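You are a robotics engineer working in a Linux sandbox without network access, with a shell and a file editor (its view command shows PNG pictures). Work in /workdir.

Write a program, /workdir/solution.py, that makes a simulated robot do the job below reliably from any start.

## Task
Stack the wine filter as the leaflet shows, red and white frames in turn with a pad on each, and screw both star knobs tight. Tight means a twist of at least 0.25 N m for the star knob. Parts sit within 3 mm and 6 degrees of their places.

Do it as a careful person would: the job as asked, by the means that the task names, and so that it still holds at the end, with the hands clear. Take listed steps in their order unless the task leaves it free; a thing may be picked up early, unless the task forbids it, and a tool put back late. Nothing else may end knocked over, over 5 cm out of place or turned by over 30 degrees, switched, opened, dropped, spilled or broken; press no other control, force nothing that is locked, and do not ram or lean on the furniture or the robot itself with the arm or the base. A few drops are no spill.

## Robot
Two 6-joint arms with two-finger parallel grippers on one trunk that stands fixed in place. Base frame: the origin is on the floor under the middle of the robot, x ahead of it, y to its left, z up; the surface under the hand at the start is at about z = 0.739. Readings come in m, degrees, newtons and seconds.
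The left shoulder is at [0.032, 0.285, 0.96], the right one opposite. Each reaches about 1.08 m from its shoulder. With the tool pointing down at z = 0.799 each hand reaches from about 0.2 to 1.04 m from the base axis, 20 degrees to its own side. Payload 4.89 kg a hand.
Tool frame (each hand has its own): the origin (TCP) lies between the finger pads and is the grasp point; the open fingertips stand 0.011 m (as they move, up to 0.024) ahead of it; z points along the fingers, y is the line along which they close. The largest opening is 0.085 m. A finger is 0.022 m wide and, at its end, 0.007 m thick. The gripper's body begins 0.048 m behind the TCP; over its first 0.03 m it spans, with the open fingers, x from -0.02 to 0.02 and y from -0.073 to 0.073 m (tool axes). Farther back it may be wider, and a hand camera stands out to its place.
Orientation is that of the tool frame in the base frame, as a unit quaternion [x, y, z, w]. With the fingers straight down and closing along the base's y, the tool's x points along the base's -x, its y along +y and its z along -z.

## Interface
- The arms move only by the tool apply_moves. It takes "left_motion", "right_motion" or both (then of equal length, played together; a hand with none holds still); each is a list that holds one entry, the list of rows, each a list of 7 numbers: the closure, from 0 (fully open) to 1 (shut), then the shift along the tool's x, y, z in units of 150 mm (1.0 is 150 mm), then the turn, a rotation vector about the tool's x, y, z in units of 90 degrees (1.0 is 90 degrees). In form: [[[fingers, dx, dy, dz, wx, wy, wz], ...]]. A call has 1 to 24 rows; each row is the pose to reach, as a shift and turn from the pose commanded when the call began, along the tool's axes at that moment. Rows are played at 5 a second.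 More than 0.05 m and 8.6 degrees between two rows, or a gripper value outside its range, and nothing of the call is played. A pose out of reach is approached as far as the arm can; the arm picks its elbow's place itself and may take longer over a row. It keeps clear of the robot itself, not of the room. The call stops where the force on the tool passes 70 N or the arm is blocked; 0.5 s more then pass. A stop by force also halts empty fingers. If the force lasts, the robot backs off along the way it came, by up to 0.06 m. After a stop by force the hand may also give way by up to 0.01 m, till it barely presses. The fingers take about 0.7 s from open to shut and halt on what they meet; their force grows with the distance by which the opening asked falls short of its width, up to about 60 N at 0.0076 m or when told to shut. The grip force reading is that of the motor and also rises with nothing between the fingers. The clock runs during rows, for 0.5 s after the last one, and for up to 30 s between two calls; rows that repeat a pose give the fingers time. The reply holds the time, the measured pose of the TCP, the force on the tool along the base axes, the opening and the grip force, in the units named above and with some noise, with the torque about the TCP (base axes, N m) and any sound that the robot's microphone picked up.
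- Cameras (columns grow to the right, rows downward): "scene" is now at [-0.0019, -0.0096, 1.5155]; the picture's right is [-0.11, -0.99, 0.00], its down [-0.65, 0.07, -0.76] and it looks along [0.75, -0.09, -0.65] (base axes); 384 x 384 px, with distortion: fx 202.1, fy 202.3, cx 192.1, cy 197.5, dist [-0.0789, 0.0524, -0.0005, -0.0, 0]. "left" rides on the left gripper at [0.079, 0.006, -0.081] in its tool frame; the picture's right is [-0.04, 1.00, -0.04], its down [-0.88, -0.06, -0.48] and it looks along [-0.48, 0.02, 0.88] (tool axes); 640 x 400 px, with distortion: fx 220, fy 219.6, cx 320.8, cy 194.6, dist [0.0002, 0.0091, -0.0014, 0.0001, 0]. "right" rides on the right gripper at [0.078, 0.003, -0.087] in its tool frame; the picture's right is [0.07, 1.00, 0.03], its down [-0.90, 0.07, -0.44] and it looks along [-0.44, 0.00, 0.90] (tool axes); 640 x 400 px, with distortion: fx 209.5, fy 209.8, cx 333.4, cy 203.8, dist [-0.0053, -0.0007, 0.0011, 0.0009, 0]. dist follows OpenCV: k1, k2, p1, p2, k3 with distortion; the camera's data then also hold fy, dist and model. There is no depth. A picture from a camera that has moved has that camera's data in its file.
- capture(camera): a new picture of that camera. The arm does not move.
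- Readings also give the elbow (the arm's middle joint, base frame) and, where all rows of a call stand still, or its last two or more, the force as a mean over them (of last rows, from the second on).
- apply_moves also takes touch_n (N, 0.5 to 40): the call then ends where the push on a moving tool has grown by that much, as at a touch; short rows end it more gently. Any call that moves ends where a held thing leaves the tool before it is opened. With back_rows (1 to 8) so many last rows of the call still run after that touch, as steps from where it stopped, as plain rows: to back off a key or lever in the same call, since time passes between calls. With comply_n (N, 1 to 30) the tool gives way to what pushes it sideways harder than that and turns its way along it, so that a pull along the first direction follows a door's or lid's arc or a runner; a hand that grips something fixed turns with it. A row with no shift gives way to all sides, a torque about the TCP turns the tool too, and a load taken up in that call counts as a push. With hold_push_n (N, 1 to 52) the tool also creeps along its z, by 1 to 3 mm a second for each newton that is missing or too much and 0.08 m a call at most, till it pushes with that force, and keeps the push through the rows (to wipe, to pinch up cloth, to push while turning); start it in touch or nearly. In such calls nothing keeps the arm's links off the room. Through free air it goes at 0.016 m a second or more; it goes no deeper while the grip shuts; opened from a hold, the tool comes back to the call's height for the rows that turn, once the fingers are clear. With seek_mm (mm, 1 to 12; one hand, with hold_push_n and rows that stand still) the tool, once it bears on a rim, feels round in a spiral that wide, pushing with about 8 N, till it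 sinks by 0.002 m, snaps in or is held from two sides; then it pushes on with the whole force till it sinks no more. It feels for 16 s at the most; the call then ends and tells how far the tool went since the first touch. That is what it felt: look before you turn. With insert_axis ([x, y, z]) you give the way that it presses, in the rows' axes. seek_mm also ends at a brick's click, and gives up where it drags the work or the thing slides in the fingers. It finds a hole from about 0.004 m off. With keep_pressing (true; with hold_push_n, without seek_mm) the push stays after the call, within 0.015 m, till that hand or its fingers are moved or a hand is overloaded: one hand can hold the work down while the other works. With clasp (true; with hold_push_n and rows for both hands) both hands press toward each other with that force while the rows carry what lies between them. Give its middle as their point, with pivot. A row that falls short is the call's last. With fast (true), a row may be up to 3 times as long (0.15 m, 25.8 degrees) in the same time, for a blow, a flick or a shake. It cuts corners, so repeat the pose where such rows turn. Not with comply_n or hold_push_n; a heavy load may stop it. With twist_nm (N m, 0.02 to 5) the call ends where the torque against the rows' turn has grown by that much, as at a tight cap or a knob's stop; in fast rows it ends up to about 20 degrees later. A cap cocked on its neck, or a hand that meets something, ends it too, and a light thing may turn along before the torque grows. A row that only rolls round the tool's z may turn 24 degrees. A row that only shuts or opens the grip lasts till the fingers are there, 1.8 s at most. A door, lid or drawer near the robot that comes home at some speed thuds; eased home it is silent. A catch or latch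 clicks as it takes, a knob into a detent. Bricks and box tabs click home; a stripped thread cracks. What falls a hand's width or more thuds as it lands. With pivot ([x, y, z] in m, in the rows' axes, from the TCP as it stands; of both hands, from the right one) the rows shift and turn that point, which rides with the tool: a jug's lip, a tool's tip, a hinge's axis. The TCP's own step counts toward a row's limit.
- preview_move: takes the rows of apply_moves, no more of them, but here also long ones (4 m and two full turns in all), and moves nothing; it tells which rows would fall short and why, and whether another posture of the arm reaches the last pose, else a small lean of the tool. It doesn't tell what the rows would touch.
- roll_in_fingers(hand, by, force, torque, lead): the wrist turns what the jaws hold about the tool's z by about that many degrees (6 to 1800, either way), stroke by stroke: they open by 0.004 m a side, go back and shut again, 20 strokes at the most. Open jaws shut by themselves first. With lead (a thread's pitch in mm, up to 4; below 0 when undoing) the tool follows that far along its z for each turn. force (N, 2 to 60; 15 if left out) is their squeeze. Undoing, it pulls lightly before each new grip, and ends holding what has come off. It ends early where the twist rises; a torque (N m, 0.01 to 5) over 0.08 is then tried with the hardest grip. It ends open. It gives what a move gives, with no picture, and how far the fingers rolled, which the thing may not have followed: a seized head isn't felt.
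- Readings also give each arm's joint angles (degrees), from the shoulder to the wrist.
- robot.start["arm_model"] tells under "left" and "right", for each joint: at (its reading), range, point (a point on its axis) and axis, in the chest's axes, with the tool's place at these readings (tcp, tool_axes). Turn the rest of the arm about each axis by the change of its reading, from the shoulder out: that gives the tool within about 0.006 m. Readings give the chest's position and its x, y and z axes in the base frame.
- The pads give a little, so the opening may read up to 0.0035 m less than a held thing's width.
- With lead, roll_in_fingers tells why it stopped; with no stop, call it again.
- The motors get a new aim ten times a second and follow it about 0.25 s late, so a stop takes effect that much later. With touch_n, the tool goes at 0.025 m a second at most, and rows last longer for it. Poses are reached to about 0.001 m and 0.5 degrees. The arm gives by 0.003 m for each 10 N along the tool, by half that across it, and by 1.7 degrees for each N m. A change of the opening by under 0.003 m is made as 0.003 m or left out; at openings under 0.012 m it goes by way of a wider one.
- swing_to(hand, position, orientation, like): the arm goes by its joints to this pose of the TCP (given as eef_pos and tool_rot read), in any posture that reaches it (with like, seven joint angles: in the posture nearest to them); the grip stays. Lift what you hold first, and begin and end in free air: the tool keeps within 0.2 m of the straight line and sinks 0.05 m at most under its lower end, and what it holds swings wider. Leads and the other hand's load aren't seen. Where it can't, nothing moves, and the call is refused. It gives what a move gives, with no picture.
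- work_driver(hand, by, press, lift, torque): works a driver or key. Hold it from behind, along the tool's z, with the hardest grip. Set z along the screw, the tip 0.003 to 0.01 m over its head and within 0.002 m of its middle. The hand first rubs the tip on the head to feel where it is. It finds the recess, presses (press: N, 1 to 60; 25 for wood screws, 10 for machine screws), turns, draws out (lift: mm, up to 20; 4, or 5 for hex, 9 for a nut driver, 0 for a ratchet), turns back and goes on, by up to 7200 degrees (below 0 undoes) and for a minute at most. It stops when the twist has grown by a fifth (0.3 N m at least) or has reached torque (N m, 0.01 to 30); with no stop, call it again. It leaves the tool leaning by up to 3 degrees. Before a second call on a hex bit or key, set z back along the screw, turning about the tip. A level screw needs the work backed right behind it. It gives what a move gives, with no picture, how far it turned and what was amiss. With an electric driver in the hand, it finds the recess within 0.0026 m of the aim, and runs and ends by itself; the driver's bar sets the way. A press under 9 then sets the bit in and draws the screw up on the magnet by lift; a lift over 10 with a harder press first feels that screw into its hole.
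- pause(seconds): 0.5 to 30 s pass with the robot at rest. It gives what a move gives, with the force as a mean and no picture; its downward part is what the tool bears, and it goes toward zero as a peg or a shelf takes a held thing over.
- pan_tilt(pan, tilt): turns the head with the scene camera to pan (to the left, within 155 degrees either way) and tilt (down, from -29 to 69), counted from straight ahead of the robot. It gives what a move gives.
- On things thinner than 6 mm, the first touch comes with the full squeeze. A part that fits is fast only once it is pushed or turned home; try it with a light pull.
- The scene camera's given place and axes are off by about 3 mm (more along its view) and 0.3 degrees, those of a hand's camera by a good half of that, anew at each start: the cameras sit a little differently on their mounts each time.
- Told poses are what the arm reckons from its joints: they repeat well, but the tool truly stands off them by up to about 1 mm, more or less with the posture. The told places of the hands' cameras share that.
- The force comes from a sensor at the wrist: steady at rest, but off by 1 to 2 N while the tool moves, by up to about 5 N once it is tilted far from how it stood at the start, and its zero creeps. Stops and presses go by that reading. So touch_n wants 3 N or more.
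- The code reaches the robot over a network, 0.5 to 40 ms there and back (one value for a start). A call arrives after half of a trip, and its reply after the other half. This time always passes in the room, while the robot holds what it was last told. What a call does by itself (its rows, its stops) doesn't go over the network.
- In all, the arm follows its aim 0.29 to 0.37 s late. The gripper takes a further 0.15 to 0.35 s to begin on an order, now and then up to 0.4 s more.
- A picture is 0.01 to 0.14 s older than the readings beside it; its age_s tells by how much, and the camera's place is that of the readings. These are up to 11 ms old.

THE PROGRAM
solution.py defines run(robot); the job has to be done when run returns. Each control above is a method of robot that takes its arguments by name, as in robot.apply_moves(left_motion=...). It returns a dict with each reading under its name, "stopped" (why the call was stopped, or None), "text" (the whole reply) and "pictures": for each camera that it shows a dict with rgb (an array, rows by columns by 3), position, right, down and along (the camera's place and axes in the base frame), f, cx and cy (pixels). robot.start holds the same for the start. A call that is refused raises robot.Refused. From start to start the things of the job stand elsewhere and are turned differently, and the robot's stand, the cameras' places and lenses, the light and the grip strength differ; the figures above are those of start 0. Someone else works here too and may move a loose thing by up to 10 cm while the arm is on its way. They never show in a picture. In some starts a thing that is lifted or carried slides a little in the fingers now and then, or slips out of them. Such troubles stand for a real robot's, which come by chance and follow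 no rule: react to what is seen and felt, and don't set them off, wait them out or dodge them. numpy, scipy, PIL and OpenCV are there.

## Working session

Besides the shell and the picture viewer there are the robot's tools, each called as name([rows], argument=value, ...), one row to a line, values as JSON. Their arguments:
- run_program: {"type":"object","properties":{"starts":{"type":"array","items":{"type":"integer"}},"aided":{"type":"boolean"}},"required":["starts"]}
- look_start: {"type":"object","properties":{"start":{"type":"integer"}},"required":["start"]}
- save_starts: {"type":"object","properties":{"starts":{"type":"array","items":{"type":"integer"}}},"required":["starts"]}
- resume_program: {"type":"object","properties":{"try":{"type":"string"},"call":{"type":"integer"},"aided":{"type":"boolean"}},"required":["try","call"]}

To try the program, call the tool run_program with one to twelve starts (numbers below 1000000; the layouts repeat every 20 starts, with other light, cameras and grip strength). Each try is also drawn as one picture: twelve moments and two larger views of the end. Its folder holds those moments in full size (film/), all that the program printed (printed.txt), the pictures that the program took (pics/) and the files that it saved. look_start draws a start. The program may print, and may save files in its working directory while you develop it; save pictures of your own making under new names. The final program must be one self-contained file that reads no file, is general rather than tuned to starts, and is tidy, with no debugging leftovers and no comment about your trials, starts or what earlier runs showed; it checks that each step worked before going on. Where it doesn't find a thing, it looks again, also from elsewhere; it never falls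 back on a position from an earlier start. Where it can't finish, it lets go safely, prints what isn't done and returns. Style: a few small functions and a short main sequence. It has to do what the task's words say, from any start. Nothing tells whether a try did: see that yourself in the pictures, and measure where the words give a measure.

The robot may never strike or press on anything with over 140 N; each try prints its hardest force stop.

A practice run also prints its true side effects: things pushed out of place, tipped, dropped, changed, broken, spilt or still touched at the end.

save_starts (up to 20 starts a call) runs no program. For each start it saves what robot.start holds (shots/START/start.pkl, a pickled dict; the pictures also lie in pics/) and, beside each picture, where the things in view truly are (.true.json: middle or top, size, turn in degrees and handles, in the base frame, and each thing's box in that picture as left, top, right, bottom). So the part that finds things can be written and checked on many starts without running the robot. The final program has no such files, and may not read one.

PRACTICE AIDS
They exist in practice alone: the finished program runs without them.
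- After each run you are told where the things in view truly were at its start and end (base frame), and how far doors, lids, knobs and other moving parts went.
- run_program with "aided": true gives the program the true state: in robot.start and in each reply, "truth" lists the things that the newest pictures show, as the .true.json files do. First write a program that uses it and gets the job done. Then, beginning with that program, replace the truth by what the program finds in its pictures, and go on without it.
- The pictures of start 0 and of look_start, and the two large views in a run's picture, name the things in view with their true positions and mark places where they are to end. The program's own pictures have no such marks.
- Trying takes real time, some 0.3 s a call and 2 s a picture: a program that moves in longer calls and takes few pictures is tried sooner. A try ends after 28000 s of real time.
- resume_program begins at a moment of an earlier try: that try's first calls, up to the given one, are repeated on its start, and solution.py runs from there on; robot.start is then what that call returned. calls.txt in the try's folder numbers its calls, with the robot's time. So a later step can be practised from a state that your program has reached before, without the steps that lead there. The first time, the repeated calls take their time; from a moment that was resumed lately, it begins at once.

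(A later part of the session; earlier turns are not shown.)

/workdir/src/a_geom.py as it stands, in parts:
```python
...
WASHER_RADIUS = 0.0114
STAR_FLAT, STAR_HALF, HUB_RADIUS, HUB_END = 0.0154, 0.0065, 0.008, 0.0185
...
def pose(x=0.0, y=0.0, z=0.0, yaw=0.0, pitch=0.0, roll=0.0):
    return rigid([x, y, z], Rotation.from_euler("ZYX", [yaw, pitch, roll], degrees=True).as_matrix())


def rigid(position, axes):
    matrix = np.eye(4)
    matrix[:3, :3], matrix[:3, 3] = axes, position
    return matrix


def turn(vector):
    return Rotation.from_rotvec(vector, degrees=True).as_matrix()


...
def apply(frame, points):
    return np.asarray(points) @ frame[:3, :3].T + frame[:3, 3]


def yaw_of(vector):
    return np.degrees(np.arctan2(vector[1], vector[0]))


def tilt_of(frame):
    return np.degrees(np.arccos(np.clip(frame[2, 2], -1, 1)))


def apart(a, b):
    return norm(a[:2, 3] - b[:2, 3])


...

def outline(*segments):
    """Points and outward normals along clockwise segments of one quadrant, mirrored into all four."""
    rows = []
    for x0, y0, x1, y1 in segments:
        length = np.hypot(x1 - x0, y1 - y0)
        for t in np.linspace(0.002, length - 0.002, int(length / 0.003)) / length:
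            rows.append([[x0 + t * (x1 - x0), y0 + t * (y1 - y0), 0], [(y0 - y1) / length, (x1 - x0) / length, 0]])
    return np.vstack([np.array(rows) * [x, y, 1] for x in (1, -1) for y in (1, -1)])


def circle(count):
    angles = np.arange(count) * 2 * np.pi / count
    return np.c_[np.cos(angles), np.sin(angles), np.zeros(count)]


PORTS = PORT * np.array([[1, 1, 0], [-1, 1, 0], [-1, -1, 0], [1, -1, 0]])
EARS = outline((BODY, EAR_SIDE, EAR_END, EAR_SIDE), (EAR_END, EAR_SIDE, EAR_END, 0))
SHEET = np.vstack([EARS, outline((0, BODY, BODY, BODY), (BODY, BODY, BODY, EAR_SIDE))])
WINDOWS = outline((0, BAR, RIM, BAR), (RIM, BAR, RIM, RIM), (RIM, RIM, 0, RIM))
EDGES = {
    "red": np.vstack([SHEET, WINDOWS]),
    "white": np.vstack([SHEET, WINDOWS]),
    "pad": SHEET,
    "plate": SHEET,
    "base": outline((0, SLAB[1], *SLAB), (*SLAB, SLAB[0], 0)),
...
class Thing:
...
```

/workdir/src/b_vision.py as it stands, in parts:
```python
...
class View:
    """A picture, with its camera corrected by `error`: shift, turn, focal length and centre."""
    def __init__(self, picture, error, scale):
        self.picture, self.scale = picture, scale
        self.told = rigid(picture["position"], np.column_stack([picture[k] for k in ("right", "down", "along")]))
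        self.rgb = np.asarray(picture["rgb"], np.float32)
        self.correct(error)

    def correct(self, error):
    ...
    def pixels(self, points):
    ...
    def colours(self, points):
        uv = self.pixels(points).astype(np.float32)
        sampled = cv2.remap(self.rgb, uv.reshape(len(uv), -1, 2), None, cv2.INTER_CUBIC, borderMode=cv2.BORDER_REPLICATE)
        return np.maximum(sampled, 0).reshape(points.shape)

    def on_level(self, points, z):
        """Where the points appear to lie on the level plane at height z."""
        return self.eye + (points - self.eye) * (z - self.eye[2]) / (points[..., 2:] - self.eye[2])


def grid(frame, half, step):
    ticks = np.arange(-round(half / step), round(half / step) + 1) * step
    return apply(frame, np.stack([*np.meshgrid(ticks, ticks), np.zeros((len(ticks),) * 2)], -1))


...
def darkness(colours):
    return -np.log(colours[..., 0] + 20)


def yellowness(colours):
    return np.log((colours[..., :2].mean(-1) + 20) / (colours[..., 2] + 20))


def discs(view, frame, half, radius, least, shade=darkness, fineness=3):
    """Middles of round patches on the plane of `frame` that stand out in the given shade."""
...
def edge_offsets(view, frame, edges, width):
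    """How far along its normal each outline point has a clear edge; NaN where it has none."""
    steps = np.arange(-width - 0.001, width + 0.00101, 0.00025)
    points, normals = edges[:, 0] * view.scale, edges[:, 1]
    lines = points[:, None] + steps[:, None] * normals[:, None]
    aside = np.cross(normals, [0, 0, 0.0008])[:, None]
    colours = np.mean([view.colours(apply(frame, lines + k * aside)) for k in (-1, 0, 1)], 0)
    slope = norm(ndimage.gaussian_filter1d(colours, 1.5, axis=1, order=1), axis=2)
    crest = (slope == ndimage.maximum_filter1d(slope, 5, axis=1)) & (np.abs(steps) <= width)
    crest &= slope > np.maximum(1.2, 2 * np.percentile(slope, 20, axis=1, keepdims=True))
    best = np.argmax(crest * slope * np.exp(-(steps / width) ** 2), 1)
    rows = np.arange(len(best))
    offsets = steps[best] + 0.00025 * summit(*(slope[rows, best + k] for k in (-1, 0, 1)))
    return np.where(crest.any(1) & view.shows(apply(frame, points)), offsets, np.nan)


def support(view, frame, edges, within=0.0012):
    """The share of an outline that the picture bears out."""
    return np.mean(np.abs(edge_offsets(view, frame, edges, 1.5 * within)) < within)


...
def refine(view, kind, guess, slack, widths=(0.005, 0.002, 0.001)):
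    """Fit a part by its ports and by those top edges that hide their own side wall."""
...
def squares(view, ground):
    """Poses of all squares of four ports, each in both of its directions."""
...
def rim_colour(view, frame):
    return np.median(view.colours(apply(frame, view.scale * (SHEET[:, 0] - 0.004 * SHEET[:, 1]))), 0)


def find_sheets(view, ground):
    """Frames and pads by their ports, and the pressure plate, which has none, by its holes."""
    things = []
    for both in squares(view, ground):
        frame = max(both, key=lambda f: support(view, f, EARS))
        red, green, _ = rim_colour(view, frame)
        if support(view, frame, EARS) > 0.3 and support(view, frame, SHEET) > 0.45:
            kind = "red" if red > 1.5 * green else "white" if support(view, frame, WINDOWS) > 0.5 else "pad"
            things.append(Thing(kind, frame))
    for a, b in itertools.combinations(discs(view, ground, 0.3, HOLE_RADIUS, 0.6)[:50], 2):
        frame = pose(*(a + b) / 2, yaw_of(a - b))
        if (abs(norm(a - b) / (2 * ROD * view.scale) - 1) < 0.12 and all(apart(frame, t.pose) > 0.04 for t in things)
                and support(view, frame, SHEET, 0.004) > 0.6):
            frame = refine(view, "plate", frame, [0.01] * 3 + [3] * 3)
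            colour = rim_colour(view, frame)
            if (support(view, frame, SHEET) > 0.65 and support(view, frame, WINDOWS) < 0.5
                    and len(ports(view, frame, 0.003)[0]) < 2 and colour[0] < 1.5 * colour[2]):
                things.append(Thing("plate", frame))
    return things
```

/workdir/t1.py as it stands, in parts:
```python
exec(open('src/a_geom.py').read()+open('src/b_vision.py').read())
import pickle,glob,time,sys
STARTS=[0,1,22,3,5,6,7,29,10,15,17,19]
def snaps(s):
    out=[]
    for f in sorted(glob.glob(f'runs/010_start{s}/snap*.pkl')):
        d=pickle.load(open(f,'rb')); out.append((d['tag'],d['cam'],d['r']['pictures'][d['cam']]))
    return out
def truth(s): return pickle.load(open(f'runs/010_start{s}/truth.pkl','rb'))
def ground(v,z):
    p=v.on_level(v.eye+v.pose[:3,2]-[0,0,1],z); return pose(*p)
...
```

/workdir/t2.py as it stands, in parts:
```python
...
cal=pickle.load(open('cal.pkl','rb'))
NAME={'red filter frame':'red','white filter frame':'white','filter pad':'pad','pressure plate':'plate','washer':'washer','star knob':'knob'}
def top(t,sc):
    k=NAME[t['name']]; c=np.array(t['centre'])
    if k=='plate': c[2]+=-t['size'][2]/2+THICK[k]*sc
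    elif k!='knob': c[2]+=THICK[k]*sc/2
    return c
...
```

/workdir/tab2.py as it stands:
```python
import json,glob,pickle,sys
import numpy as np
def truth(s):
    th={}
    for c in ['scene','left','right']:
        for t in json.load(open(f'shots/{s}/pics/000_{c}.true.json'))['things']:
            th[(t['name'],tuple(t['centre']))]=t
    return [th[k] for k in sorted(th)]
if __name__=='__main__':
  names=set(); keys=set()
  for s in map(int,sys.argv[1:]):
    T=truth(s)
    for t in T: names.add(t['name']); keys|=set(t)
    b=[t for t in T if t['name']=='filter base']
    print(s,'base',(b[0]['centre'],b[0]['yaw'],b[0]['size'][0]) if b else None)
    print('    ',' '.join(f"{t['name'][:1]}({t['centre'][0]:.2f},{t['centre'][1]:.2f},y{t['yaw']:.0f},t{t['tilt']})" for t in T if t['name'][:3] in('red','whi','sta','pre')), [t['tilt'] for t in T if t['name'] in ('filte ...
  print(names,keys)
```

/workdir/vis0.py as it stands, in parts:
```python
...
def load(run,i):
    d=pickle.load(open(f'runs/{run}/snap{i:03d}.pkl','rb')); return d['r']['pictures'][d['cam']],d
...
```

```bash
cd /workdir; cat > t3.py <<'EOF'
from t2 import *
for s in STARTS:
    base,sc,err=cal[s]; T=[t for t in truth(s) if NAME.get(t['name']) in('red','white','pad','plate','washer')]
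    st={}
    for i,(tag,h,p) in enumerate(snaps(s)):
        if tag=='leaflet': continue
        v=View(p,err[h],sc)
        for both in squares(v,ground(v,base[2,3]-0.008)):
            f=max(both,key=lambda f:support(v,f,EARS))
            d=[norm((top(t,sc)-f[:3,3])[:2]) for t in T]; j=int(np.argmin(d))
            k=NAME[T[j]['name']] if d[j]<0.02 else 'base' if apart(f,base)<0.02 else 'none'
            c=rim_colour(v,f)
            st.setdefault(k,[]).append([yellowness(c),c[0]/c[1],support(v,f,WINDOWS),support(v,f,EARS),support(v,f@pose(yaw=90),EARS),support(v,f,SHEET)])
    print(s,'noise %.1f'%np.median(np.abs(cv2.Laplacian(v.rgb[...,1],-1))))
    for k,a in sorted(st.items()):
        if k!='base': print('    ',k.ljust(6),len(a),*['%.2f..%.2f'%(lo,hi) for lo,hi in zip(np.min(a,0),np.max(a,0))])
EOF
python3 t3.py
```

```text
0 noise 4.0
     none   2 0.01..0.02 0.94..0.97 0.38..0.47 0.14..0.20 0.05..0.09 0.13..0.25
     pad    26 0.34..0.44 1.15..1.20 0.00..0.15 0.66..1.00 0.02..0.25 0.85..1.00
     red    6 0.68..1.06 2.20..4.15 0.64..1.00 0.64..1.00 0.00..0.39 0.62..0.99
     white  4 0.09..0.10 1.03..1.03 0.95..1.00 0.95..1.00 0.02..0.18 0.97..1.00
1 noise 6.0
     pad    21 0.39..0.44 1.09..1.12 0.05..0.41 0.50..1.00 0.09..0.45 0.68..1.00
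     red    1 1.06..1.06 4.09..4.09 0.96..0.96 0.84..0.84 0.18..0.18 0.67..0.67
     white  4 0.04..0.12 1.00..1.02 0.86..0.97 0.91..0.98 0.14..0.23 0.89..0.98
22 noise 2.0
     pad    19 0.26..0.44 1.14..1.18 0.00..0.00 0.57..1.00 0.00..0.11 0.79..1.00
     red    4 0.44..0.59 2.50..3.57 0.92..1.00 0.89..1.00 0.05..0.05 0.73..0.96
     white  4 0.14..0.17 1.04..1.05 0.92..1.00 0.73..1.00 0.11..0.14 0.91..1.00
3 noise 5.0
     pad    19 0.43..0.46 1.12..1.19 0.00..0.41 0.84..1.00 0.05..0.50 0.94..1.00
     red    2 0.78..0.83 3.77..4.04 0.83..0.98 0.77..0.98 0.30..0.50 0.73..0.88
     white  4 0.13..0.16 0.99..1.06 0.95..1.00 0.55..1.00 0.00..0.34 0.85..1.00
5 noise 2.0
     pad    21 0.24..0.43 1.04..1.10 0.00..0.21 0.68..1.00 0.00..0.32 0.89..1.00
     red    6 0.62..1.25 1.90..2.93 0.82..1.00 0.80..1.00 0.05..0.25 0.62..1.00
     white  2 -0.00..0.02 0.92..0.93 1.00..1.00 0.80..1.00 0.02..0.14 0.92..1.00
6 noise 6.0
     pad    22 0.47..0.58 1.16..1.20 0.04..0.57 0.84..1.00 0.09..0.43 0.95..1.00
     red    2 0.52..0.84 2.76..4.97 1.00..1.00 0.95..1.00 0.25..0.55 0.86..1.00
     white  5 0.09..0.19 1.04..1.07 0.93..1.00 0.73..1.00 0.02..0.23 0.91..1.00
7 noise 3.0
     pad    25 0.30..0.41 1.16..1.24 0.00..0.03 0.55..1.00 0.00..0.23 0.82..1.00
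     red    2 0.93..1.06 4.22..4.87 0.85..1.00 0.84..0.98 0.00..0.07 0.81..0.91
     white  3 0.10..0.14 1.05..1.10 1.00..1.00 0.91..1.00 0.00..0.14 0.96..0.98
29 noise 5.0
     pad    22 0.41..0.60 1.22..1.24 0.00..0.33 0.66..1.00 0.00..0.57 0.86..1.00
     red    5 0.63..1.73 3.15..5.27 0.98..1.00 0.93..1.00 0.00..0.23 0.77..0.95
     white  2 0.23..0.24 1.13..1.14 1.00..1.00 1.00..1.00 0.27..0.36 1.00..1.00
10 noise 4.0
     pad    21 0.40..0.55 1.15..1.18 0.00..0.20 0.55..1.00 0.00..0.20 0.80..1.00
     red    2 0.59..0.87 3.09..4.31 0.86..1.00 0.95..1.00 0.00..0.14 0.96..0.97
     white  5 0.05..0.13 1.01..1.07 0.97..1.00 0.61..1.00 0.00..0.11 0.83..1.00
15 noise 2.0
     pad    21 0.28..0.39 1.07..1.20 0.00..0.10 0.50..1.00 0.00..0.23 0.78..1.00
     red    4 0.27..0.45 2.07..2.98 0.96..1.00 0.82..1.00 0.00..0.14 0.65..1.00
     white  1 0.01..0.01 1.07..1.07 1.00..1.00 1.00..1.00 0.05..0.05 1.00..1.00
17 noise 2.0
     pad    26 0.37..0.48 1.10..1.15 0.00..0.13 0.55..1.00 0.00..0.34 0.80..1.00
     red    5 0.51..1.24 2.41..5.46 0.99..1.00 0.95..1.00 0.00..0.14 0.88..1.00
     white  3 0.13..0.14 1.07..1.07 0.96..1.00 1.00..1.00 0.02..0.05 1.00..1.00
19 noise 5.0
     pad    22 0.32..0.40 1.13..1.18 0.04..0.52 0.50..1.00 0.07..0.50 0.74..1.00
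     red    5 0.50..0.93 2.82..5.72 0.94..1.00 0.73..1.00 0.14..0.36 0.89..0.99
     white  4 0.05..0.10 1.03..1.06 0.87..0.99 1.00..1.00 0.07..0.18 0.98..1.00
```

```bash
cd /workdir; cat runs/010_start22/printed.txt | cut -c1-200; grep -h -o "STOP.*" runs/*/printed.txt | sort | uniq -c; grep -h "err \[" runs/00*/printed.txt; python3 - <<'EOF'
import pickle,glob
seen=set()
for f in sorted(glob.glob('runs/00*/snap*.pkl')):
    d=pickle.load(open(f,'rb')); t=d['last'].get('stopped')
    if t and t not in seen: seen.add(t); print(f,d['last']['text'])
print(d['r'].keys(), d['last'].keys())
EOF
```

```text
STOP stopped in row 12 (left hand): the force on the tool changed by as muc
[0, 0, 0] [0.55, 0.1003, 0.9502] [0.002, 1.0, -0.002, -0.001]
[0, 0, 0] [0.55, 0.1003, 0.9502] [0.002, 1.0, -0.002, -0.001]
[0, 0, 0] [0.55, 0.1003, 0.9502] [0.002, 1.0, -0.002, -0.001]
[0, 0, 0] [0.55, 0.1003, 0.9502] [0.002, 1.0, -0.002, -0.001]
[0, 0, 0.08] [0.5501, 0.1002, 0.9384] [0.002, 1.0, -0.002, -0.001]
[0, 0, 0.08] [0.5498, 0.1004, 0.9264] [0.002, 1.0, -0.001, -0.001]
[0, 0, -0.08] [0.55, 0.1004, 0.9386] [0.002, 1.0, -0.002, -0.001]
[0, 0, -0.08] [0.5494, 0.1004, 0.9505] [0.002, 1.0, -0.002, -0.001]
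[0, 0, 0.08] [0.55, 0.1004, 0.9384] [0.002, 1.0, -0.002, -0.001]
[0, 0, 0.08] [0.5498, 0.1007, 0.9264] [0.002, 1.0, -0.001, -0.001]
[0, 0, -0.08] [0.5498, 0.1005, 0.9389] [0.002, 1.0, -0.002, -0.001]
[0, 0, -0.08] [0.5495, 0.1005, 0.9503] [0.002, 1.0, -0.002, -0.001]
[0.002, 0, 0] [0.5496, 0.1005, 0.9502] [0.002, 1.0, -0.001, -0.001]
[0.002, 0, 0] [0.5496, 0.1005, 0.9502] [0.002, 1.0, -0.002, -0.001]
[0.002, 0, 0] [0.5496, 0.1005, 0.9502] [0.002, 1.0, -0.002, -0.001]
[-0.002, 0, 0] [0.5496, 0.1005, 0.9502] [0.002, 1.0, -0.002, -0.001]
[-0.002, 0, 0] [0.5496, 0.1005, 0.9502] [0.002, 1.0, -0.002, -0.001]
[-0.002, 0, 0] [0.5496, 0.1005, 0.9502] [0.002, 1.0, -0.002, -0.001]
[0.5496, 0.1005, 0.9502] [0.002, 1.0, -0.002, -0.001]
[0.5496, 0.1005, 0.9502] [0.002, 1.0, -0.002, -0.001]
[0.5496, 0.1005, 0.9502] [0.002, 1.0, -0.002, -0.001]
      1 STOP stopped in row 10 (left hand): the force on the tool changed by as muc
      1 STOP stopped in row 10 (right hand): the force on the tool changed by as mu
      3 STOP stopped in row 11 (left hand): the force on the tool changed by as muc
      1 STOP stopped in row 11 (right hand): the force on the tool changed by as mu
      3 STOP stopped in row 12 (left hand): the force on the tool changed by as muc
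      1 STOP stopped in row 12 (right hand): the force on the tool changed by as mu
      1 STOP stopped in row 13 (left hand): the force on the tool changed by as muc
      2 STOP stopped in row 13 (right hand): the force on the tool changed by as mu
      1 STOP stopped in row 14 (left hand): the force on the tool changed by as muc
      1 STOP stopped in row 16 (left hand): the force on the tool changed by as much as was asked; the commanded pose now lies on the row's line, as far along as the tool got
      1 STOP stopped in row 22 (left hand): the force on the tool changed by as muc
      1 STOP stopped in row 22 (left hand): the force on the tool changed by as much as was asked; the commanded pose now lies on the row's line, as far along as the tool got
      1 STOP stopped in row 4 (right hand): the held thing left the tool; the comma
      1 STOP stopped in row 6 (right hand): the force on the tool changed by as muc
      1 STOP stopped in row 7 (left hand): the force on the tool changed by as much
      1 STOP stopped in row 8 (right hand): the force on the tool changed by as muc
   err [-0.5  0.7  0.6] [-0.1  -0.21  0.08]
   err [-0.4 -0.1 -0.4] [ 0.18 -0.11  0.29]
   err [-0.1 -0.2  0.4] [ 0.16 -0.07 -0.09]
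   err [-0.   0.7 -0.3] [-0.38 -0.06  0.35]
   err [-0.4  0.2 -0.2] [-0.   -0.2  -0.06]
   err [ 0.3  0.8 -0.3] [ 0.18 -0.   -0.05]
   err [ 0.1  0.1 -0.1] [-0.11  0.25 -0.23]
   err [-0.1  0.1  0.9] [-0.24 -0.35  0.23]
   err [-0.4  0.3  0.8] [-0.44  0.18 -0.05]
   err [ 0.5  0.  -0. ] [0.15 0.1  0.23]
   err [ 0.3 -0.8 -0.8] [ 0.18  0.14 -0.3 ]
   err [0.5 0.2 0.5] [ 0.03  0.   -0.34]
   err [ 0.  -0.3  0. ] [-0.01  0.23  0.31]
   err [ 0.9  0.2 -0.2] [-0.11 -0.01 -0.04]
   err [-0.  -0.4  0.3] [-0.08  0.16  0.01]
   err [-0.3  0.3 -0.4] [0.   0.   0.06]
dict_keys(['stopped', 'text', 'taken', 'truth', 'pictures']) dict_keys(['stopped', 'text', 'clock', 'left_eef_pos', 'left_tool_rot', 'left_contact_force', 'left_ft_torque', 'left_width', 'left_gripper_force', 'left_joint angles', 'left_elbow', 'right_eef_pos', 'right_tool_rot', 'right_contact_force', 'right_ft_torque', 'right_width', 'right_gripper_force', 'right_joint angles', 'right_elbow', "left joints allow a turn about the tool's z of", 'chest position', 'chest axes', 'head pan, tilt', 'truth'])
```

```bash
cd /workdir; python3 - <<'EOF'
import numpy as np
from tab2 import truth
names=set()
for s in range(20):
    T=truth(s)+truth(s+20); names|={t['name'] for t in T}
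    g=lambda n:[t for t in T if t['name']==n]
    if not g('filter base'): continue
    B=g('filter base')[0]; a=np.radians(B['yaw']); ex=np.array([np.cos(a),np.sin(a)]); ey=np.array([-ex[1],ex[0]]); sc=B['size'][0]/.152
    C=np.array(B['centre'][:2])+ey*.0103*sc
    rel=lambda t:np.round([(t['centre'][:2]-C)@ex,(t['centre'][:2]-C)@ey],3)
    L=g('wine filter leaflet'); D=g('grey plastic board')
    print(s,'sc %.2f'%sc,'leaf',(rel(L[0])-[0,L[0]['size'][1]/2],L[0]['size'],L[0]['yaw']-B['yaw']) if L else None,'board',(rel(D[0]),D[0]['size'][:2]) if D else None,'wash',sorted({int((t['yaw']-B['yaw']+180)%360-180) for t in g('washer')}),'knobs',sorted({tuple(np.round(rel(t),2).tolist()) for t in g('star knob')}))
print(names)
EOF
grep -h -i -A3 "preview\|fall short\|would" runs/00[235]*/printed.txt | cut -c1-400 | head -30; grep -n preview ex*.py | cut -c1-250
```

```text
1 sc 1.02 leaf None board None wash [0, 22] knobs [(-0.08, -0.16), (-0.07, -0.16), (0.04, -0.12)]
2 sc 1.00 leaf (array([-0.03  ,  0.2015]), [0.42, 0.193, 0.265], 3.0) board (array([0.   , 0.032]), [0.724, 0.278]) wash [-148, 171] knobs [(0.0, -0.12), (0.08, -0.14), (0.09, -0.17)]
3 sc 1.01 leaf None board (array([0.001, 0.033]), [0.735, 0.282]) wash [-18, 7] knobs [(-0.13, -0.05), (0.13, -0.1)]
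4 sc 1.02 leaf None board (array([0.   , 0.034]), [0.733, 0.289]) wash [0, 166] knobs [(-0.12, 0.1), (0.13, -0.07)]
5 sc 1.01 leaf None board (array([-0.001,  0.035]), [0.778, 0.297]) wash [-166, 171] knobs [(-0.35, 0.04), (0.05, -0.12)]
6 sc 0.97 leaf (array([0.012 , 0.2075]), [0.42, 0.193, 0.265], 2.0) board (array([0.   , 0.034]), [0.769, 0.285]) wash [7, 155] knobs [(-0.12, 0.1), (0.1, -0.12)]
7 sc 1.05 leaf None board (array([-0.   ,  0.031]), [0.75, 0.278]) wash [-179, 8] knobs [(-0.12, -0.04), (0.06, -0.14)]
8 sc 0.99 leaf None board (array([0.001, 0.034]), [0.775, 0.289]) wash [165, 166] knobs [(-0.04, -0.12), (0.12, -0.07)]
9 sc 1.04 leaf None board (array([0.001, 0.033]), [0.735, 0.29]) wash [1, 34] knobs [(-0.06, -0.16), (0.12, -0.09)]
10 sc 1.05 leaf (array([0.013 , 0.2055]), [0.42, 0.193, 0.265], -2.0) board (array([-0.   ,  0.034]), [0.75, 0.293]) wash [0] knobs [(-0.04, -0.11), (0.1, -0.14)]
11 sc 0.99 leaf None board (array([-0.   ,  0.033]), [0.741, 0.282]) wash [-154, 14] knobs [(-0.12, -0.09), (0.13, -0.06)]
12 sc 0.98 leaf (array([-0.014 ,  0.2075]), [0.42, 0.193, 0.265], 1.0) board (array([-0.   ,  0.035]), [0.755, 0.299]) wash [-14, -9] knobs [(-0.13, -0.07), (0.1, -0.07)]
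13 sc 1.05 leaf None board (array([-0.   ,  0.032]), [0.738, 0.278]) wash [19, 163] knobs [(-0.12, -0.09), (0.04, -0.12)]
14 sc 0.97 leaf (array([-0.041 ,  0.1925]), [0.42, 0.193, 0.265], 0.0) board (array([-0.   ,  0.033]), [0.72, 0.282]) wash [-7, 16] knobs [(-0.11, 0.08), (0.1, -0.08)]
15 sc 1.00 leaf None board (array([-0.001,  0.035]), [0.738, 0.295]) wash [31, 167] knobs [(-0.11, -0.08), (0.15, -0.1)]
16 sc 1.04 leaf None board None wash [0, 173] knobs [(-0.13, -0.08), (0.05, -0.15)]
17 sc 0.99 leaf None board (array([0.   , 0.033]), [0.733, 0.281]) wash [-179, -18] knobs [(-0.04, -0.13), (0.1, -0.13)]
18 sc 1.03 leaf None board None wash [-175, -165] knobs [(-0.33, 0.06), (0.05, -0.11)]
19 sc 0.99 leaf None board (array([0.001, 0.032]), [0.735, 0.282]) wash [31, 177] knobs [(-0.13, -0.09), (0.1, -0.14)]
{'wine filter leaflet', 'red filter frame', 'filter base', 'filter pad', 'washer', 'star knob', 'pressure plate', 'white filter frame', 'grey plastic board'}
```

```bash
cd /workdir; cat > t4.py <<'EOF'
from t2 import *
rows=[]
for s in STARTS:
    base,sc,err=cal[s]
    row2=[]
    for t in [t for t in truth(s) if t['name']=='star knob']:
        c=np.array(t['centre']); vs=[]
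        for i,(tag,h,p) in enumerate(snaps(s)):
            v=View(p,err[h],sc); uv=v.pixels(c)
            if 25<uv[0]<615 and 25<uv[1]<195: vs.append((np.degrees(np.arctan2(norm((v.eye-c)[:2]),(v.eye-c)[2])),i,v))
        vs.sort(key=lambda a:a[0]); vs=[vs[k] for k in np.linspace(0,len(vs)-1,5).round().astype(int)]
        for a,i,v in vs:
            im=(255*(v.colours(grid(pose(*c),0.035,0.0005))/255).clip(0,1)**0.6).astype(np.uint8)[...,::-1].copy()
            cv2.putText(im,'%d/%d a%d t%d'%(s,i,a,t['tilt']),(2,10),0,0.4,(0,255,0)); row2.append(im)
    rows.append(np.hstack(row2))
cv2.imwrite('m.png',np.vstack(rows))
EOF
python3 t4.py
```

```text
(no output)
```

View /workdir/m.png

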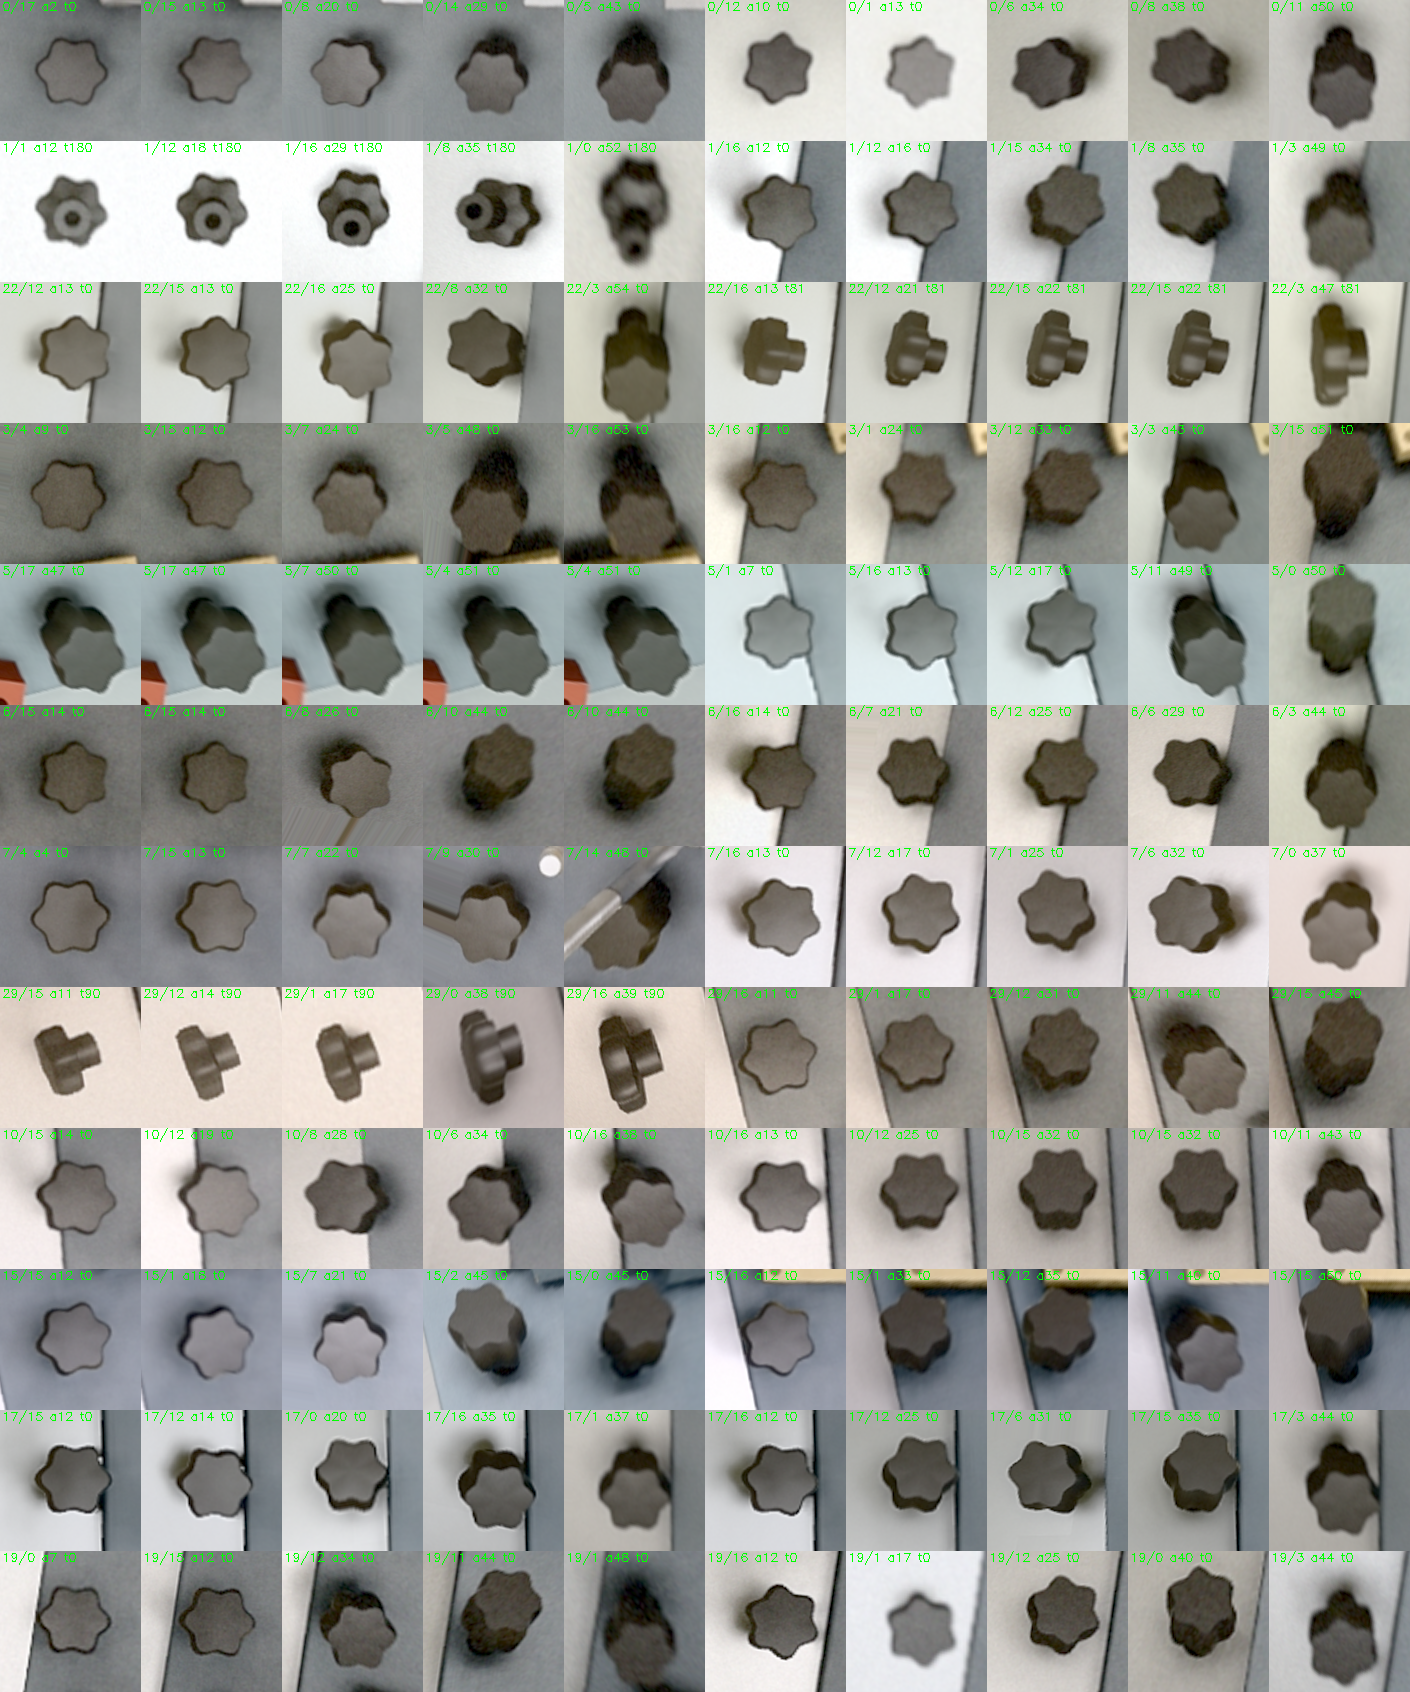

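```bash
cd /workdir; python3 - <<'EOF'
import re
s=open('src/b_vision.py').read()
s=s.replace("""    return -np.log(colours[..., 0] + 20)""","""    return -np.log(colours.max(-1) + 20)""")
s=s.replace("""        self.rgb = np.asarray(picture["rgb"], np.float32)
""","""        self.rgb = np.asarray(picture["rgb"], np.float32)
        self.grain = np.median(np.abs(cv2.Laplacian(self.rgb[..., 1], -1)))
""")
s=s.replace("np.maximum(1.2, 2 * np.percentile","np.maximum(0.8 + 0.2 * view.grain, 2 * np.percentile")
s=s.replace('"white" if support(view, frame, WINDOWS) > 0.5','"white" if support(view, frame, WINDOWS) > 0.6')
open('src/b_vision.py','w').write(s)
EOF
cat > src/c_small.py <<'EOF'


def find_washers(view, ground, half=0.3):
    """Washers, each with its x along the dark rib that it lies on."""
    things = []
    for spot in discs(view, ground, half, WASHER_RADIUS, 0.55, yellowness, 6)[:12]:
        frame = refine(view, "washer", pose(*spot), [0.005] * 3 + [0.1] * 3, (0.003, 0.001))
        inside, outside = (yellowness(view.colours(apply(frame, r * circle(36)))) for r in (0.008, 0.0155))
        if support(view, frame, EDGES["washer"]) > 0.7 and inside.mean() > np.percentile(outside, 90) + 0.1:
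            shade = darkness(view.colours(apply(frame, 0.0145 * circle(36) - [0, 0, 0.003])))
            ends = ndimage.gaussian_filter1d(shade[:18] + shade[18:], 1, mode="wrap")
            things.append(Thing("washer", frame @ pose(yaw=10 * np.argmax(ends))))
    return things


def fine_detail(image):
    return cv2.GaussianBlur(image, (0, 0), 1) - cv2.GaussianBlur(image, (0, 0), 4)


def knob_sketch(view, knob):
    """How dark a knob looks on the level plane through its middle: walls dark, level faces lighter."""
    image, face = np.zeros((91, 91), np.uint8), 220 - 110 * abs(knob[2, 2])
    layers = [(z, STAR, 255) for z in np.linspace(-STAR_HALF + 0.001, STAR_HALF - 0.001, 6)]
    layers += [(z, HUB, 255) for z in np.linspace(-HUB_END + 0.0005, -STAR_HALF - 0.0001, 6)]
    layers += [(STAR_HALF, 0.9 * STAR, face), (-STAR_HALF, 0.9 * STAR, face),
               (-HUB_END, 0.9 * HUB, face), (-HUB_END - 0.0001, 0.45 * HUB, 255)]
    towards = apply(inv(knob), view.eye)[2]
    for z, shape, value in sorted(layers, key=lambda layer: layer[0] * towards):
        points = view.on_level(apply(knob, (shape + [0, 0, z]) * view.scale), knob[2, 3]) - knob[:3, 3]
        cv2.fillPoly(image, [np.int32(np.round(16 * (points[:, :2] / SKETCH_STEP + 45)))], value, cv2.LINE_8, 4)
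    return image.astype(np.float32)


def fit_knob(views, place, heights):
    """Score and pose of the best knob near a place: upright, upside down or on its side."""
    patch = grid(pose(*place), 0.07, SKETCH_STEP)
    images = [np.tanh(fine_detail(darkness(view.colours(patch))) / 0.12) for view in views]
    spots = np.vstack([grid(pose(*place) @ pose(z=z), 0.02, SKETCH_STEP) for z in heights])
    lookups = [np.float32((view.on_level(spots, place[2]) - patch[0, 0])[..., :2] / SKETCH_STEP - 45) for view in views]

    def match(knob):
        score = np.mean([cv2.remap(cv2.matchTemplate(image, fine_detail(knob_sketch(view, knob)), cv2.TM_CCOEFF_NORMED),
                                   lookup, None, cv2.INTER_LINEAR) for view, image, lookup in zip(views, images, lookups)], 0)
        return score.max(), rigid(spots.reshape(-1, 3)[score.argmax()], knob[:3, :3])

    trials = [pose(*place, yaw, roll=roll) for roll in (0, 90, 180) for yaw in range(0, 360 if roll == 90 else 60, 12)]
    _, rough = max(map(match, trials), key=first)
    return max((match(rigid(place, turn([0, 0, yaw]) @ rough[:3, :3])) for yaw in range(-8, 9, 2)), key=first)


def find_knobs(view, ground):
    things = []
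    for spot in discs(view, ground @ pose(z=0.006), 0.3, 0.019, 0.45, fineness=6)[:16]:
        shade = darkness(view.colours(grid(pose(*spot), 0.035, 0.002)))
        if view.pixels(spot)[1] < view.centre[1] and np.percentile(shade, 98) > np.median(shade) + 0.25:
            score, knob = fit_knob([view], spot, [0])
            things.append((score, Thing("knob", knob)))
    return things
EOF
python3 - <<'EOF'
s=open('/workdir/src/a_geom.py').read()
s=s.replace("""EARS = outline(""","""STAR = circle(48) * (0.0163 + 0.0017 * np.cos(np.arange(48) * np.pi / 4))[:, None]
HUB = circle(24) * HUB_RADIUS
SKETCH_STEP = 0.0008
EARS = outline(""")
s=s.replace("""def outline(""","""def first(pair):
    return pair[0]


def outline(""")
open('/workdir/src/a_geom.py','w').write(s)
EOF
cd /workdir; sed -i "1s|.*|exec(open('src/a_geom.py').read()+open('src/b_vision.py').read()+open('src/c_small.py').read())|" t1.py
cat > t5.py <<'EOF'
from t2 import *
for s in STARTS:
    base,sc,err=cal[s]; K=[t for t in truth(s) if t['name']=='star knob']; W=[t for t in truth(s) if t['name']=='washer']
    hk=[[],[]]; hw=[[],[]]; bad=[]; badw=[]; t0=time.time(); V=[]
    for i,(tag,h,p) in enumerate(snaps(s)):
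        if tag=='leaflet': continue
        v=View(p,err[h],sc); g=ground(v,base[2,3]-0.008); V.append(v)
        for sco,th in find_knobs(v,g):
            d=[norm((t['centre']-th.pose[:3,3])[:2]) for t in K]; j=int(np.argmin(d)); rel=apply(inv(base),th.pose[:3,3])
            if d[j]<0.025: hk[j].append(round(float(sco),2))
            elif rel[1]<0.19: bad.append((round(float(sco),2),i,np.round(rel[:2],2).tolist()))
        for th in find_washers(v,g):
            d=[norm((t['centre']-th.pose[:3,3])[:2]) for t in W]; j=int(np.argmin(d)); rel=apply(inv(base),th.pose[:3,3])
            if d[j]<0.025: hw[j].append([d[j]*1000,abs(th.pose[2,3]-top(W[j],sc)[2])*1000,abs((yaw_of(th.pose[:3,0])-W[j]['yaw'])%180-90)])
            elif rel[1]<0.19: badw.append((i,np.round(rel[:2],2).tolist()))
    print(s,'%.2fs'%((time.time()-t0)/17),'knob',[(len(h),min(h+[9]),max(h+[0])) for h in hk],'bad',sorted(bad)[::-1][:3])
    print('    washer',[(len(h),np.round(np.max(h+[[0,0,0]],0),1).tolist()) for h in hw],badw)
    for t in K:
        c=np.array(t['centre']); vs=[v for v in V if 25<v.pixels(c)[0]<615 and 25<v.pixels(c)[1]<190]
        out=[]
        rng=np.random.default_rng(0)
        for k in range(4):
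            sub=[vs[i] for i in rng.permutation(len(vs))[:3]]
            sco,f=fit_knob(sub,np.r_[c[:2]+0.005,base[2,3]-0.003],np.arange(-0.022,0.02,0.002))
            e=(apply(f,[0,0,-0.006*sc])-c)*1000
            out.append('%.2f t%d e%.1f,%.1f y%d'%(sco,round(tilt_of(f)),norm(e[:2]),e[2],(yaw_of(f[:3,0])-t['yaw']+30)%60-30))
        print('    tilt',t['tilt'],' | '.join(out))
EOF
python3 t5.py
```

```text
0 0.50s knob [(10, 0.61, 0.7), (8, 0.36, 0.61)] bad [(0.44, 17, [0.03, -0.05]), (0.44, 10, [0.61, 0.0]), (0.43, 4, [0.03, -0.05])]
    washer [(11, [4.6, 6.4, 77.0]), (6, [2.2, 4.5, 33.0])] []
    tilt 0 0.64 t0 e0.6,-0.4 y29 | 0.65 t0 e0.3,-4.4 y29 | 0.64 t0 e0.6,-0.4 y29 | 0.64 t0 e1.7,1.6 y29
    tilt 0 0.46 t0 e0.3,-0.4 y29 | 0.42 t0 e1.4,1.6 y-29 | 0.46 t0 e1.0,1.6 y29 | 0.43 t0 e0.6,-0.4 y-29
1 0.61s knob [(7, 0.35, 0.41), (9, 0.39, 0.52)] bad [(0.45, 2, [0.62, -0.03]), (0.41, 0, [0.64, -0.18]), (0.38, 5, [-0.03, -0.06])]
    washer [(11, [4.9, 4.6, 50.0]), (7, [3.2, 5.2, 72.0])] [(5, [-0.06, -0.06])]
    tilt 180 0.33 t90 e2.9,-6.5 y-26 | 0.33 t90 e1.5,-4.5 y-28 | 0.32 t90 e2.9,-6.5 y-26 | 0.30 t90 e1.1,-8.5 y23
    tilt 0 0.44 t0 e0.3,1.4 y-28 | 0.47 t0 e1.0,1.4 y-30 | 0.44 t0 e1.0,1.4 y-28 | 0.45 t0 e1.0,1.4 y-30
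22 0.48s knob [(5, 0.42, 0.49), (5, 0.33, 0.63)] bad [(0.41, 1, [-0.03, -0.05]), (0.39, 5, [-0.03, -0.05]), (0.34, 17, [-0.01, 0.06])]
    washer [(12, [5.4, 7.2, 88.0]), (10, [4.8, 7.5, 37.0])] []
    tilt 0 0.47 t0 e0.3,1.7 y-30 | 0.42 t0 e1.0,-0.3 y-30 | 0.49 t0 e0.3,1.7 y-30 | 0.45 t0 e0.3,1.7 y-30
    tilt 81 0.56 t90 e0.8,-1.3 y-15 | 0.55 t90 e0.6,-1.3 y-13 | 0.52 t90 e0.6,-1.3 y-15 | 0.52 t90 e0.6,-1.3 y-15
3 0.52s knob [(9, 0.32, 0.57), (10, 0.31, 0.56)] bad [(0.38, 5, [-0.03, -0.06]), (0.38, 4, [0.03, -0.06]), (0.37, 7, [-0.25, -0.08])]
    washer [(9, [3.5, 5.7, 46.0]), (9, [5.6, 5.9, 79.0])] []
    tilt 0 0.42 t0 e0.6,-0.2 y-30 | 0.47 t0 e0.8,-0.2 y-30 | 0.44 t0 e0.6,-0.2 y-30 | 0.42 t0 e0.6,-0.2 y-30
    tilt 0 0.49 t0 e0.6,-0.2 y-30 | 0.48 t0 e1.2,-0.2 y-30 | 0.52 t0 e0.6,-0.2 y28 | 0.49 t0 e1.2,-0.2 y-30
5 0.50s knob [(2, 0.67, 0.7), (8, 0.3, 0.57)] bad [(0.4, 5, [-0.03, -0.05]), (0.34, 15, [-0.19, -0.09]), (0.34, 12, [-0.21, -0.1])]
    washer [(11, [6.0, 5.4, 79.0]), (8, [4.4, 5.2, 36.0])] []
    tilt 0 0.67 t0 e1.2,0.4 y29 | 0.67 t0 e1.2,0.4 y29 | 0.67 t0 e1.2,0.4 y29 | 0.67 t0 e1.2,0.4 y29
    tilt 0 0.47 t0 e1.2,0.4 y29 | 0.53 t0 e0.3,6.4 y-29 | 0.48 t0 e1.2,0.4 y-29 | 0.47 t0 e1.2,2.4 y-29
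6 0.44s knob [(5, 0.62, 0.72), (9, 0.27, 0.55)] bad [(0.42, 3, [0.62, -0.14]), (0.39, 2, [0.62, 0.0]), (0.38, 3, [0.37, -0.1])]
    washer [(13, [5.3, 6.8, 48.0]), (12, [5.2, 7.2, 86.0])] [(5, [-0.06, -0.06])]
    tilt 0 0.64 t0 e0.6,-2.5 y-28 | 0.64 t0 e0.6,-2.5 y-28 | 0.64 t0 e0.6,-2.5 y-28 | 0.64 t0 e0.6,-2.5 y-28
    tilt 0 0.46 t0 e1.0,0.5 y-29 | 0.46 t0 e1.0,-1.5 y-29 | 0.46 t0 e1.0,0.5 y-29 | 0.44 t0 e1.0,-1.5 y27
7 0.50s knob [(8, 0.27, 0.73), (7, 0.32, 0.55)] bad [(0.38, 5, [-0.03, -0.06]), (0.37, 15, [0.03, -0.06]), (0.35, 12, [-0.17, -0.1])]
    washer [(12, [4.7, 6.7, 56.0]), (10, [5.0, 5.5, 53.0])] [(15, [0.07, -0.06])]
    tilt 0 0.62 t0 e1.4,-0.2 y-28 | 0.61 t0 e0.6,-0.2 y-30 | 0.65 t0 e0.6,-0.2 y-30 | 0.52 t0 e1.4,-0.2 y-28
    tilt 0 0.38 t0 e1.0,0.8 y29 | 0.41 t0 e1.0,0.8 y29 | 0.42 t0 e1.8,0.8 y29 | 0.42 t0 e1.8,0.8 y29
29 0.52s knob [(7, 0.43, 0.64), (8, 0.44, 0.59)] bad [(0.39, 5, [-0.03, -0.06]), (0.34, 1, [0.17, 0.06]), (0.33, 5, [0.17, 0.06])]
    washer [(10, [3.9, 7.1, 73.0]), (10, [5.7, 4.7, 80.0])] []
    tilt 90 0.50 t90 e0.5,0.7 y0 | 0.56 t90 e0.5,-1.3 y-1 | 0.50 t90 e0.7,0.7 y4 | 0.46 t90 e0.7,0.7 y-1
    tilt 0 0.52 t0 e0.6,-1.5 y-29 | 0.52 t0 e0.6,-1.5 y-29 | 0.52 t0 e0.6,-1.5 y-29 | 0.52 t0 e0.6,-1.5 y-29
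10 0.51s knob [(6, 0.59, 0.68), (4, 0.34, 0.46)] bad [(0.39, 4, [0.03, -0.06]), (0.39, 1, [0.03, -0.06]), (0.38, 5, [-0.03, -0.06])]
    washer [(12, [3.8, 6.1, 53.0]), (11, [5.8, 6.7, 37.0])] []
    tilt 0 0.62 t0 e1.2,-0.8 y28 | 0.59 t0 e1.2,-0.8 y-30 | 0.62 t0 e1.2,-0.8 y28 | 0.62 t0 e1.2,-0.8 y28
    tilt 0 0.42 t0 e0.6,1.2 y-29 | 0.39 t0 e0.6,1.2 y-29 | 0.39 t0 e0.6,1.2 y-29 | 0.40 t0 e0.6,1.2 y-29
15 0.47s knob [(7, 0.49, 0.75), (5, 0.38, 0.52)] bad [(0.42, 10, [0.61, 0.02]), (0.39, 11, [0.61, -0.14]), (0.37, 3, [-0.36, -0.1])]
    washer [(9, [4.9, 8.2, 76.0]), (8, [6.4, 7.8, 22.0])] []
    tilt 0 0.68 t0 e0.6,-0.1 y-29 | 0.72 t0 e0.3,-2.1 y-29 | 0.62 t0 e0.6,-0.1 y-29 | 0.66 t0 e0.6,-0.1 y-29
    tilt 0 0.42 t0 e0.6,-0.1 y28 | 0.45 t0 e1.4,-0.1 y-30 | 0.44 t0 e3.1,-4.1 y-30 | 0.44 t0 e3.1,-4.1 y-30
17 0.46s knob [(7, 0.44, 0.54), (7, 0.38, 0.51)] bad [(0.37, 3, [0.36, -0.05]), (0.35, 1, [-0.03, -0.06]), (0.32, 11, [-0.25, -0.09])]
    washer [(12, [5.8, 7.5, 41.0]), (13, [6.1, 8.2, 32.0])] [(4, [0.07, -0.06])]
    tilt 0 0.44 t0 e0.3,1.4 y29 | 0.46 t0 e0.6,1.4 y29 | 0.46 t0 e0.3,1.4 y29 | 0.45 t0 e0.6,1.4 y-29
    tilt 0 0.45 t0 e0.3,1.4 y-29 | 0.46 t0 e0.3,1.4 y-29 | 0.42 t0 e0.3,1.4 y-29 | 0.45 t0 e0.3,1.4 y29
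19 0.35s knob [(7, 0.37, 0.54), (7, 0.34, 0.55)] bad [(0.35, 1, [-0.03, -0.06]), (0.35, 0, [0.03, -0.06]), (0.31, 17, [0.12, 0.04])]
    washer [(12, [7.0, 7.2, 70.0]), (10, [6.1, 5.5, 76.0])] []
    tilt 0 0.48 t0 e1.0,-1.8 y-29 | 0.45 t0 e1.0,0.2 y-29 | 0.48 t0 e1.0,-1.8 y-29 | 0.48 t0 e1.0,-1.8 y-29
    tilt 0 0.39 t0 e1.0,2.2 y-29 | 0.32 t0 e1.0,4.2 y-29 | 0.45 t0 e1.4,2.2 y-29 | 0.45 t0 e1.4,2.2 y-29
```

```bash
cd /workdir; sed -e "s/'star knob'/'washer'/; s/0.035,0.0005/0.028,0.0004/; s/t\['tilt'\]/t['yaw']/" t4.py > t4b.py; python3 t4b.py; python3 tab2.py 2 0; ls runs/009_start2/pics runs/008_start2/pics | grep png | tr '\n' ' '; grep -n "shut" runs/009_start2/printed.txt | cut -c1-200
```

```text
2 base ([0.628, 0.016, 0.804], -84.0, 0.152)
     p(0.76,0.01,y-43,t0) r(0.48,0.38,y16,t7) r(0.76,0.37,y91,t0) s(0.48,-0.09,y53,t180) s(0.52,0.00,y-58,t0) w(0.57,-0.39,y178,t7) w(0.78,-0.37,y74,t5) []
0 base None
     p(0.95,-0.04,y104,t0) r(0.72,0.27,y-114,t0) r(0.99,0.27,y4,t0) s(0.68,-0.12,y-51,t0) s(0.77,0.02,y-85,t0) w(0.73,-0.42,y-14,t0) w(0.93,-0.41,y42,t0) []
{'washer', 'wine filter leaflet', 'pressure plate', 'red filter frame', 'filter pad', 'white filter frame', 'star knob', 'grey plastic board', 'filter base'} {'tilt', 'centre', 'size', 'box', 'name', 'foot_top_z', 'yaw'}
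170_right.png 218_right.png 227_right.png 231_right.png 237_right.png 240_right.png 249_right.png 253_right.png 258_right.png 262_right.png 270_right.png 272_right.png 278_right.png 286_right.png 288_right.png 294_right.png 000_left.png 000_right.png 000_scene.png 005_left.png 048_left.png 052_left.png 061_left.png 066_left.png 069_left.png 072_left.png 079_left.png 089_left.png 091_left.png 4:   shut [0.7581, 0.3726, 0.7795] F [-0.2, 0.6, 0.3] T [-0.11, -0.05, 0.0] w 0.0132 81.8 []
29:   shut [0.5193, 0.0001, 0.7783] F [-0.1, 0.0, 0.9] T [0.0, -0.02, 0.01] w 0.0308 44.5 []
43:   shut [0.4675, -0.0885, 0.7704] F [0.9, 2.6, 1.0] T [-0.34, 0.18, -0.17] w 0.0308 50.3 []
```

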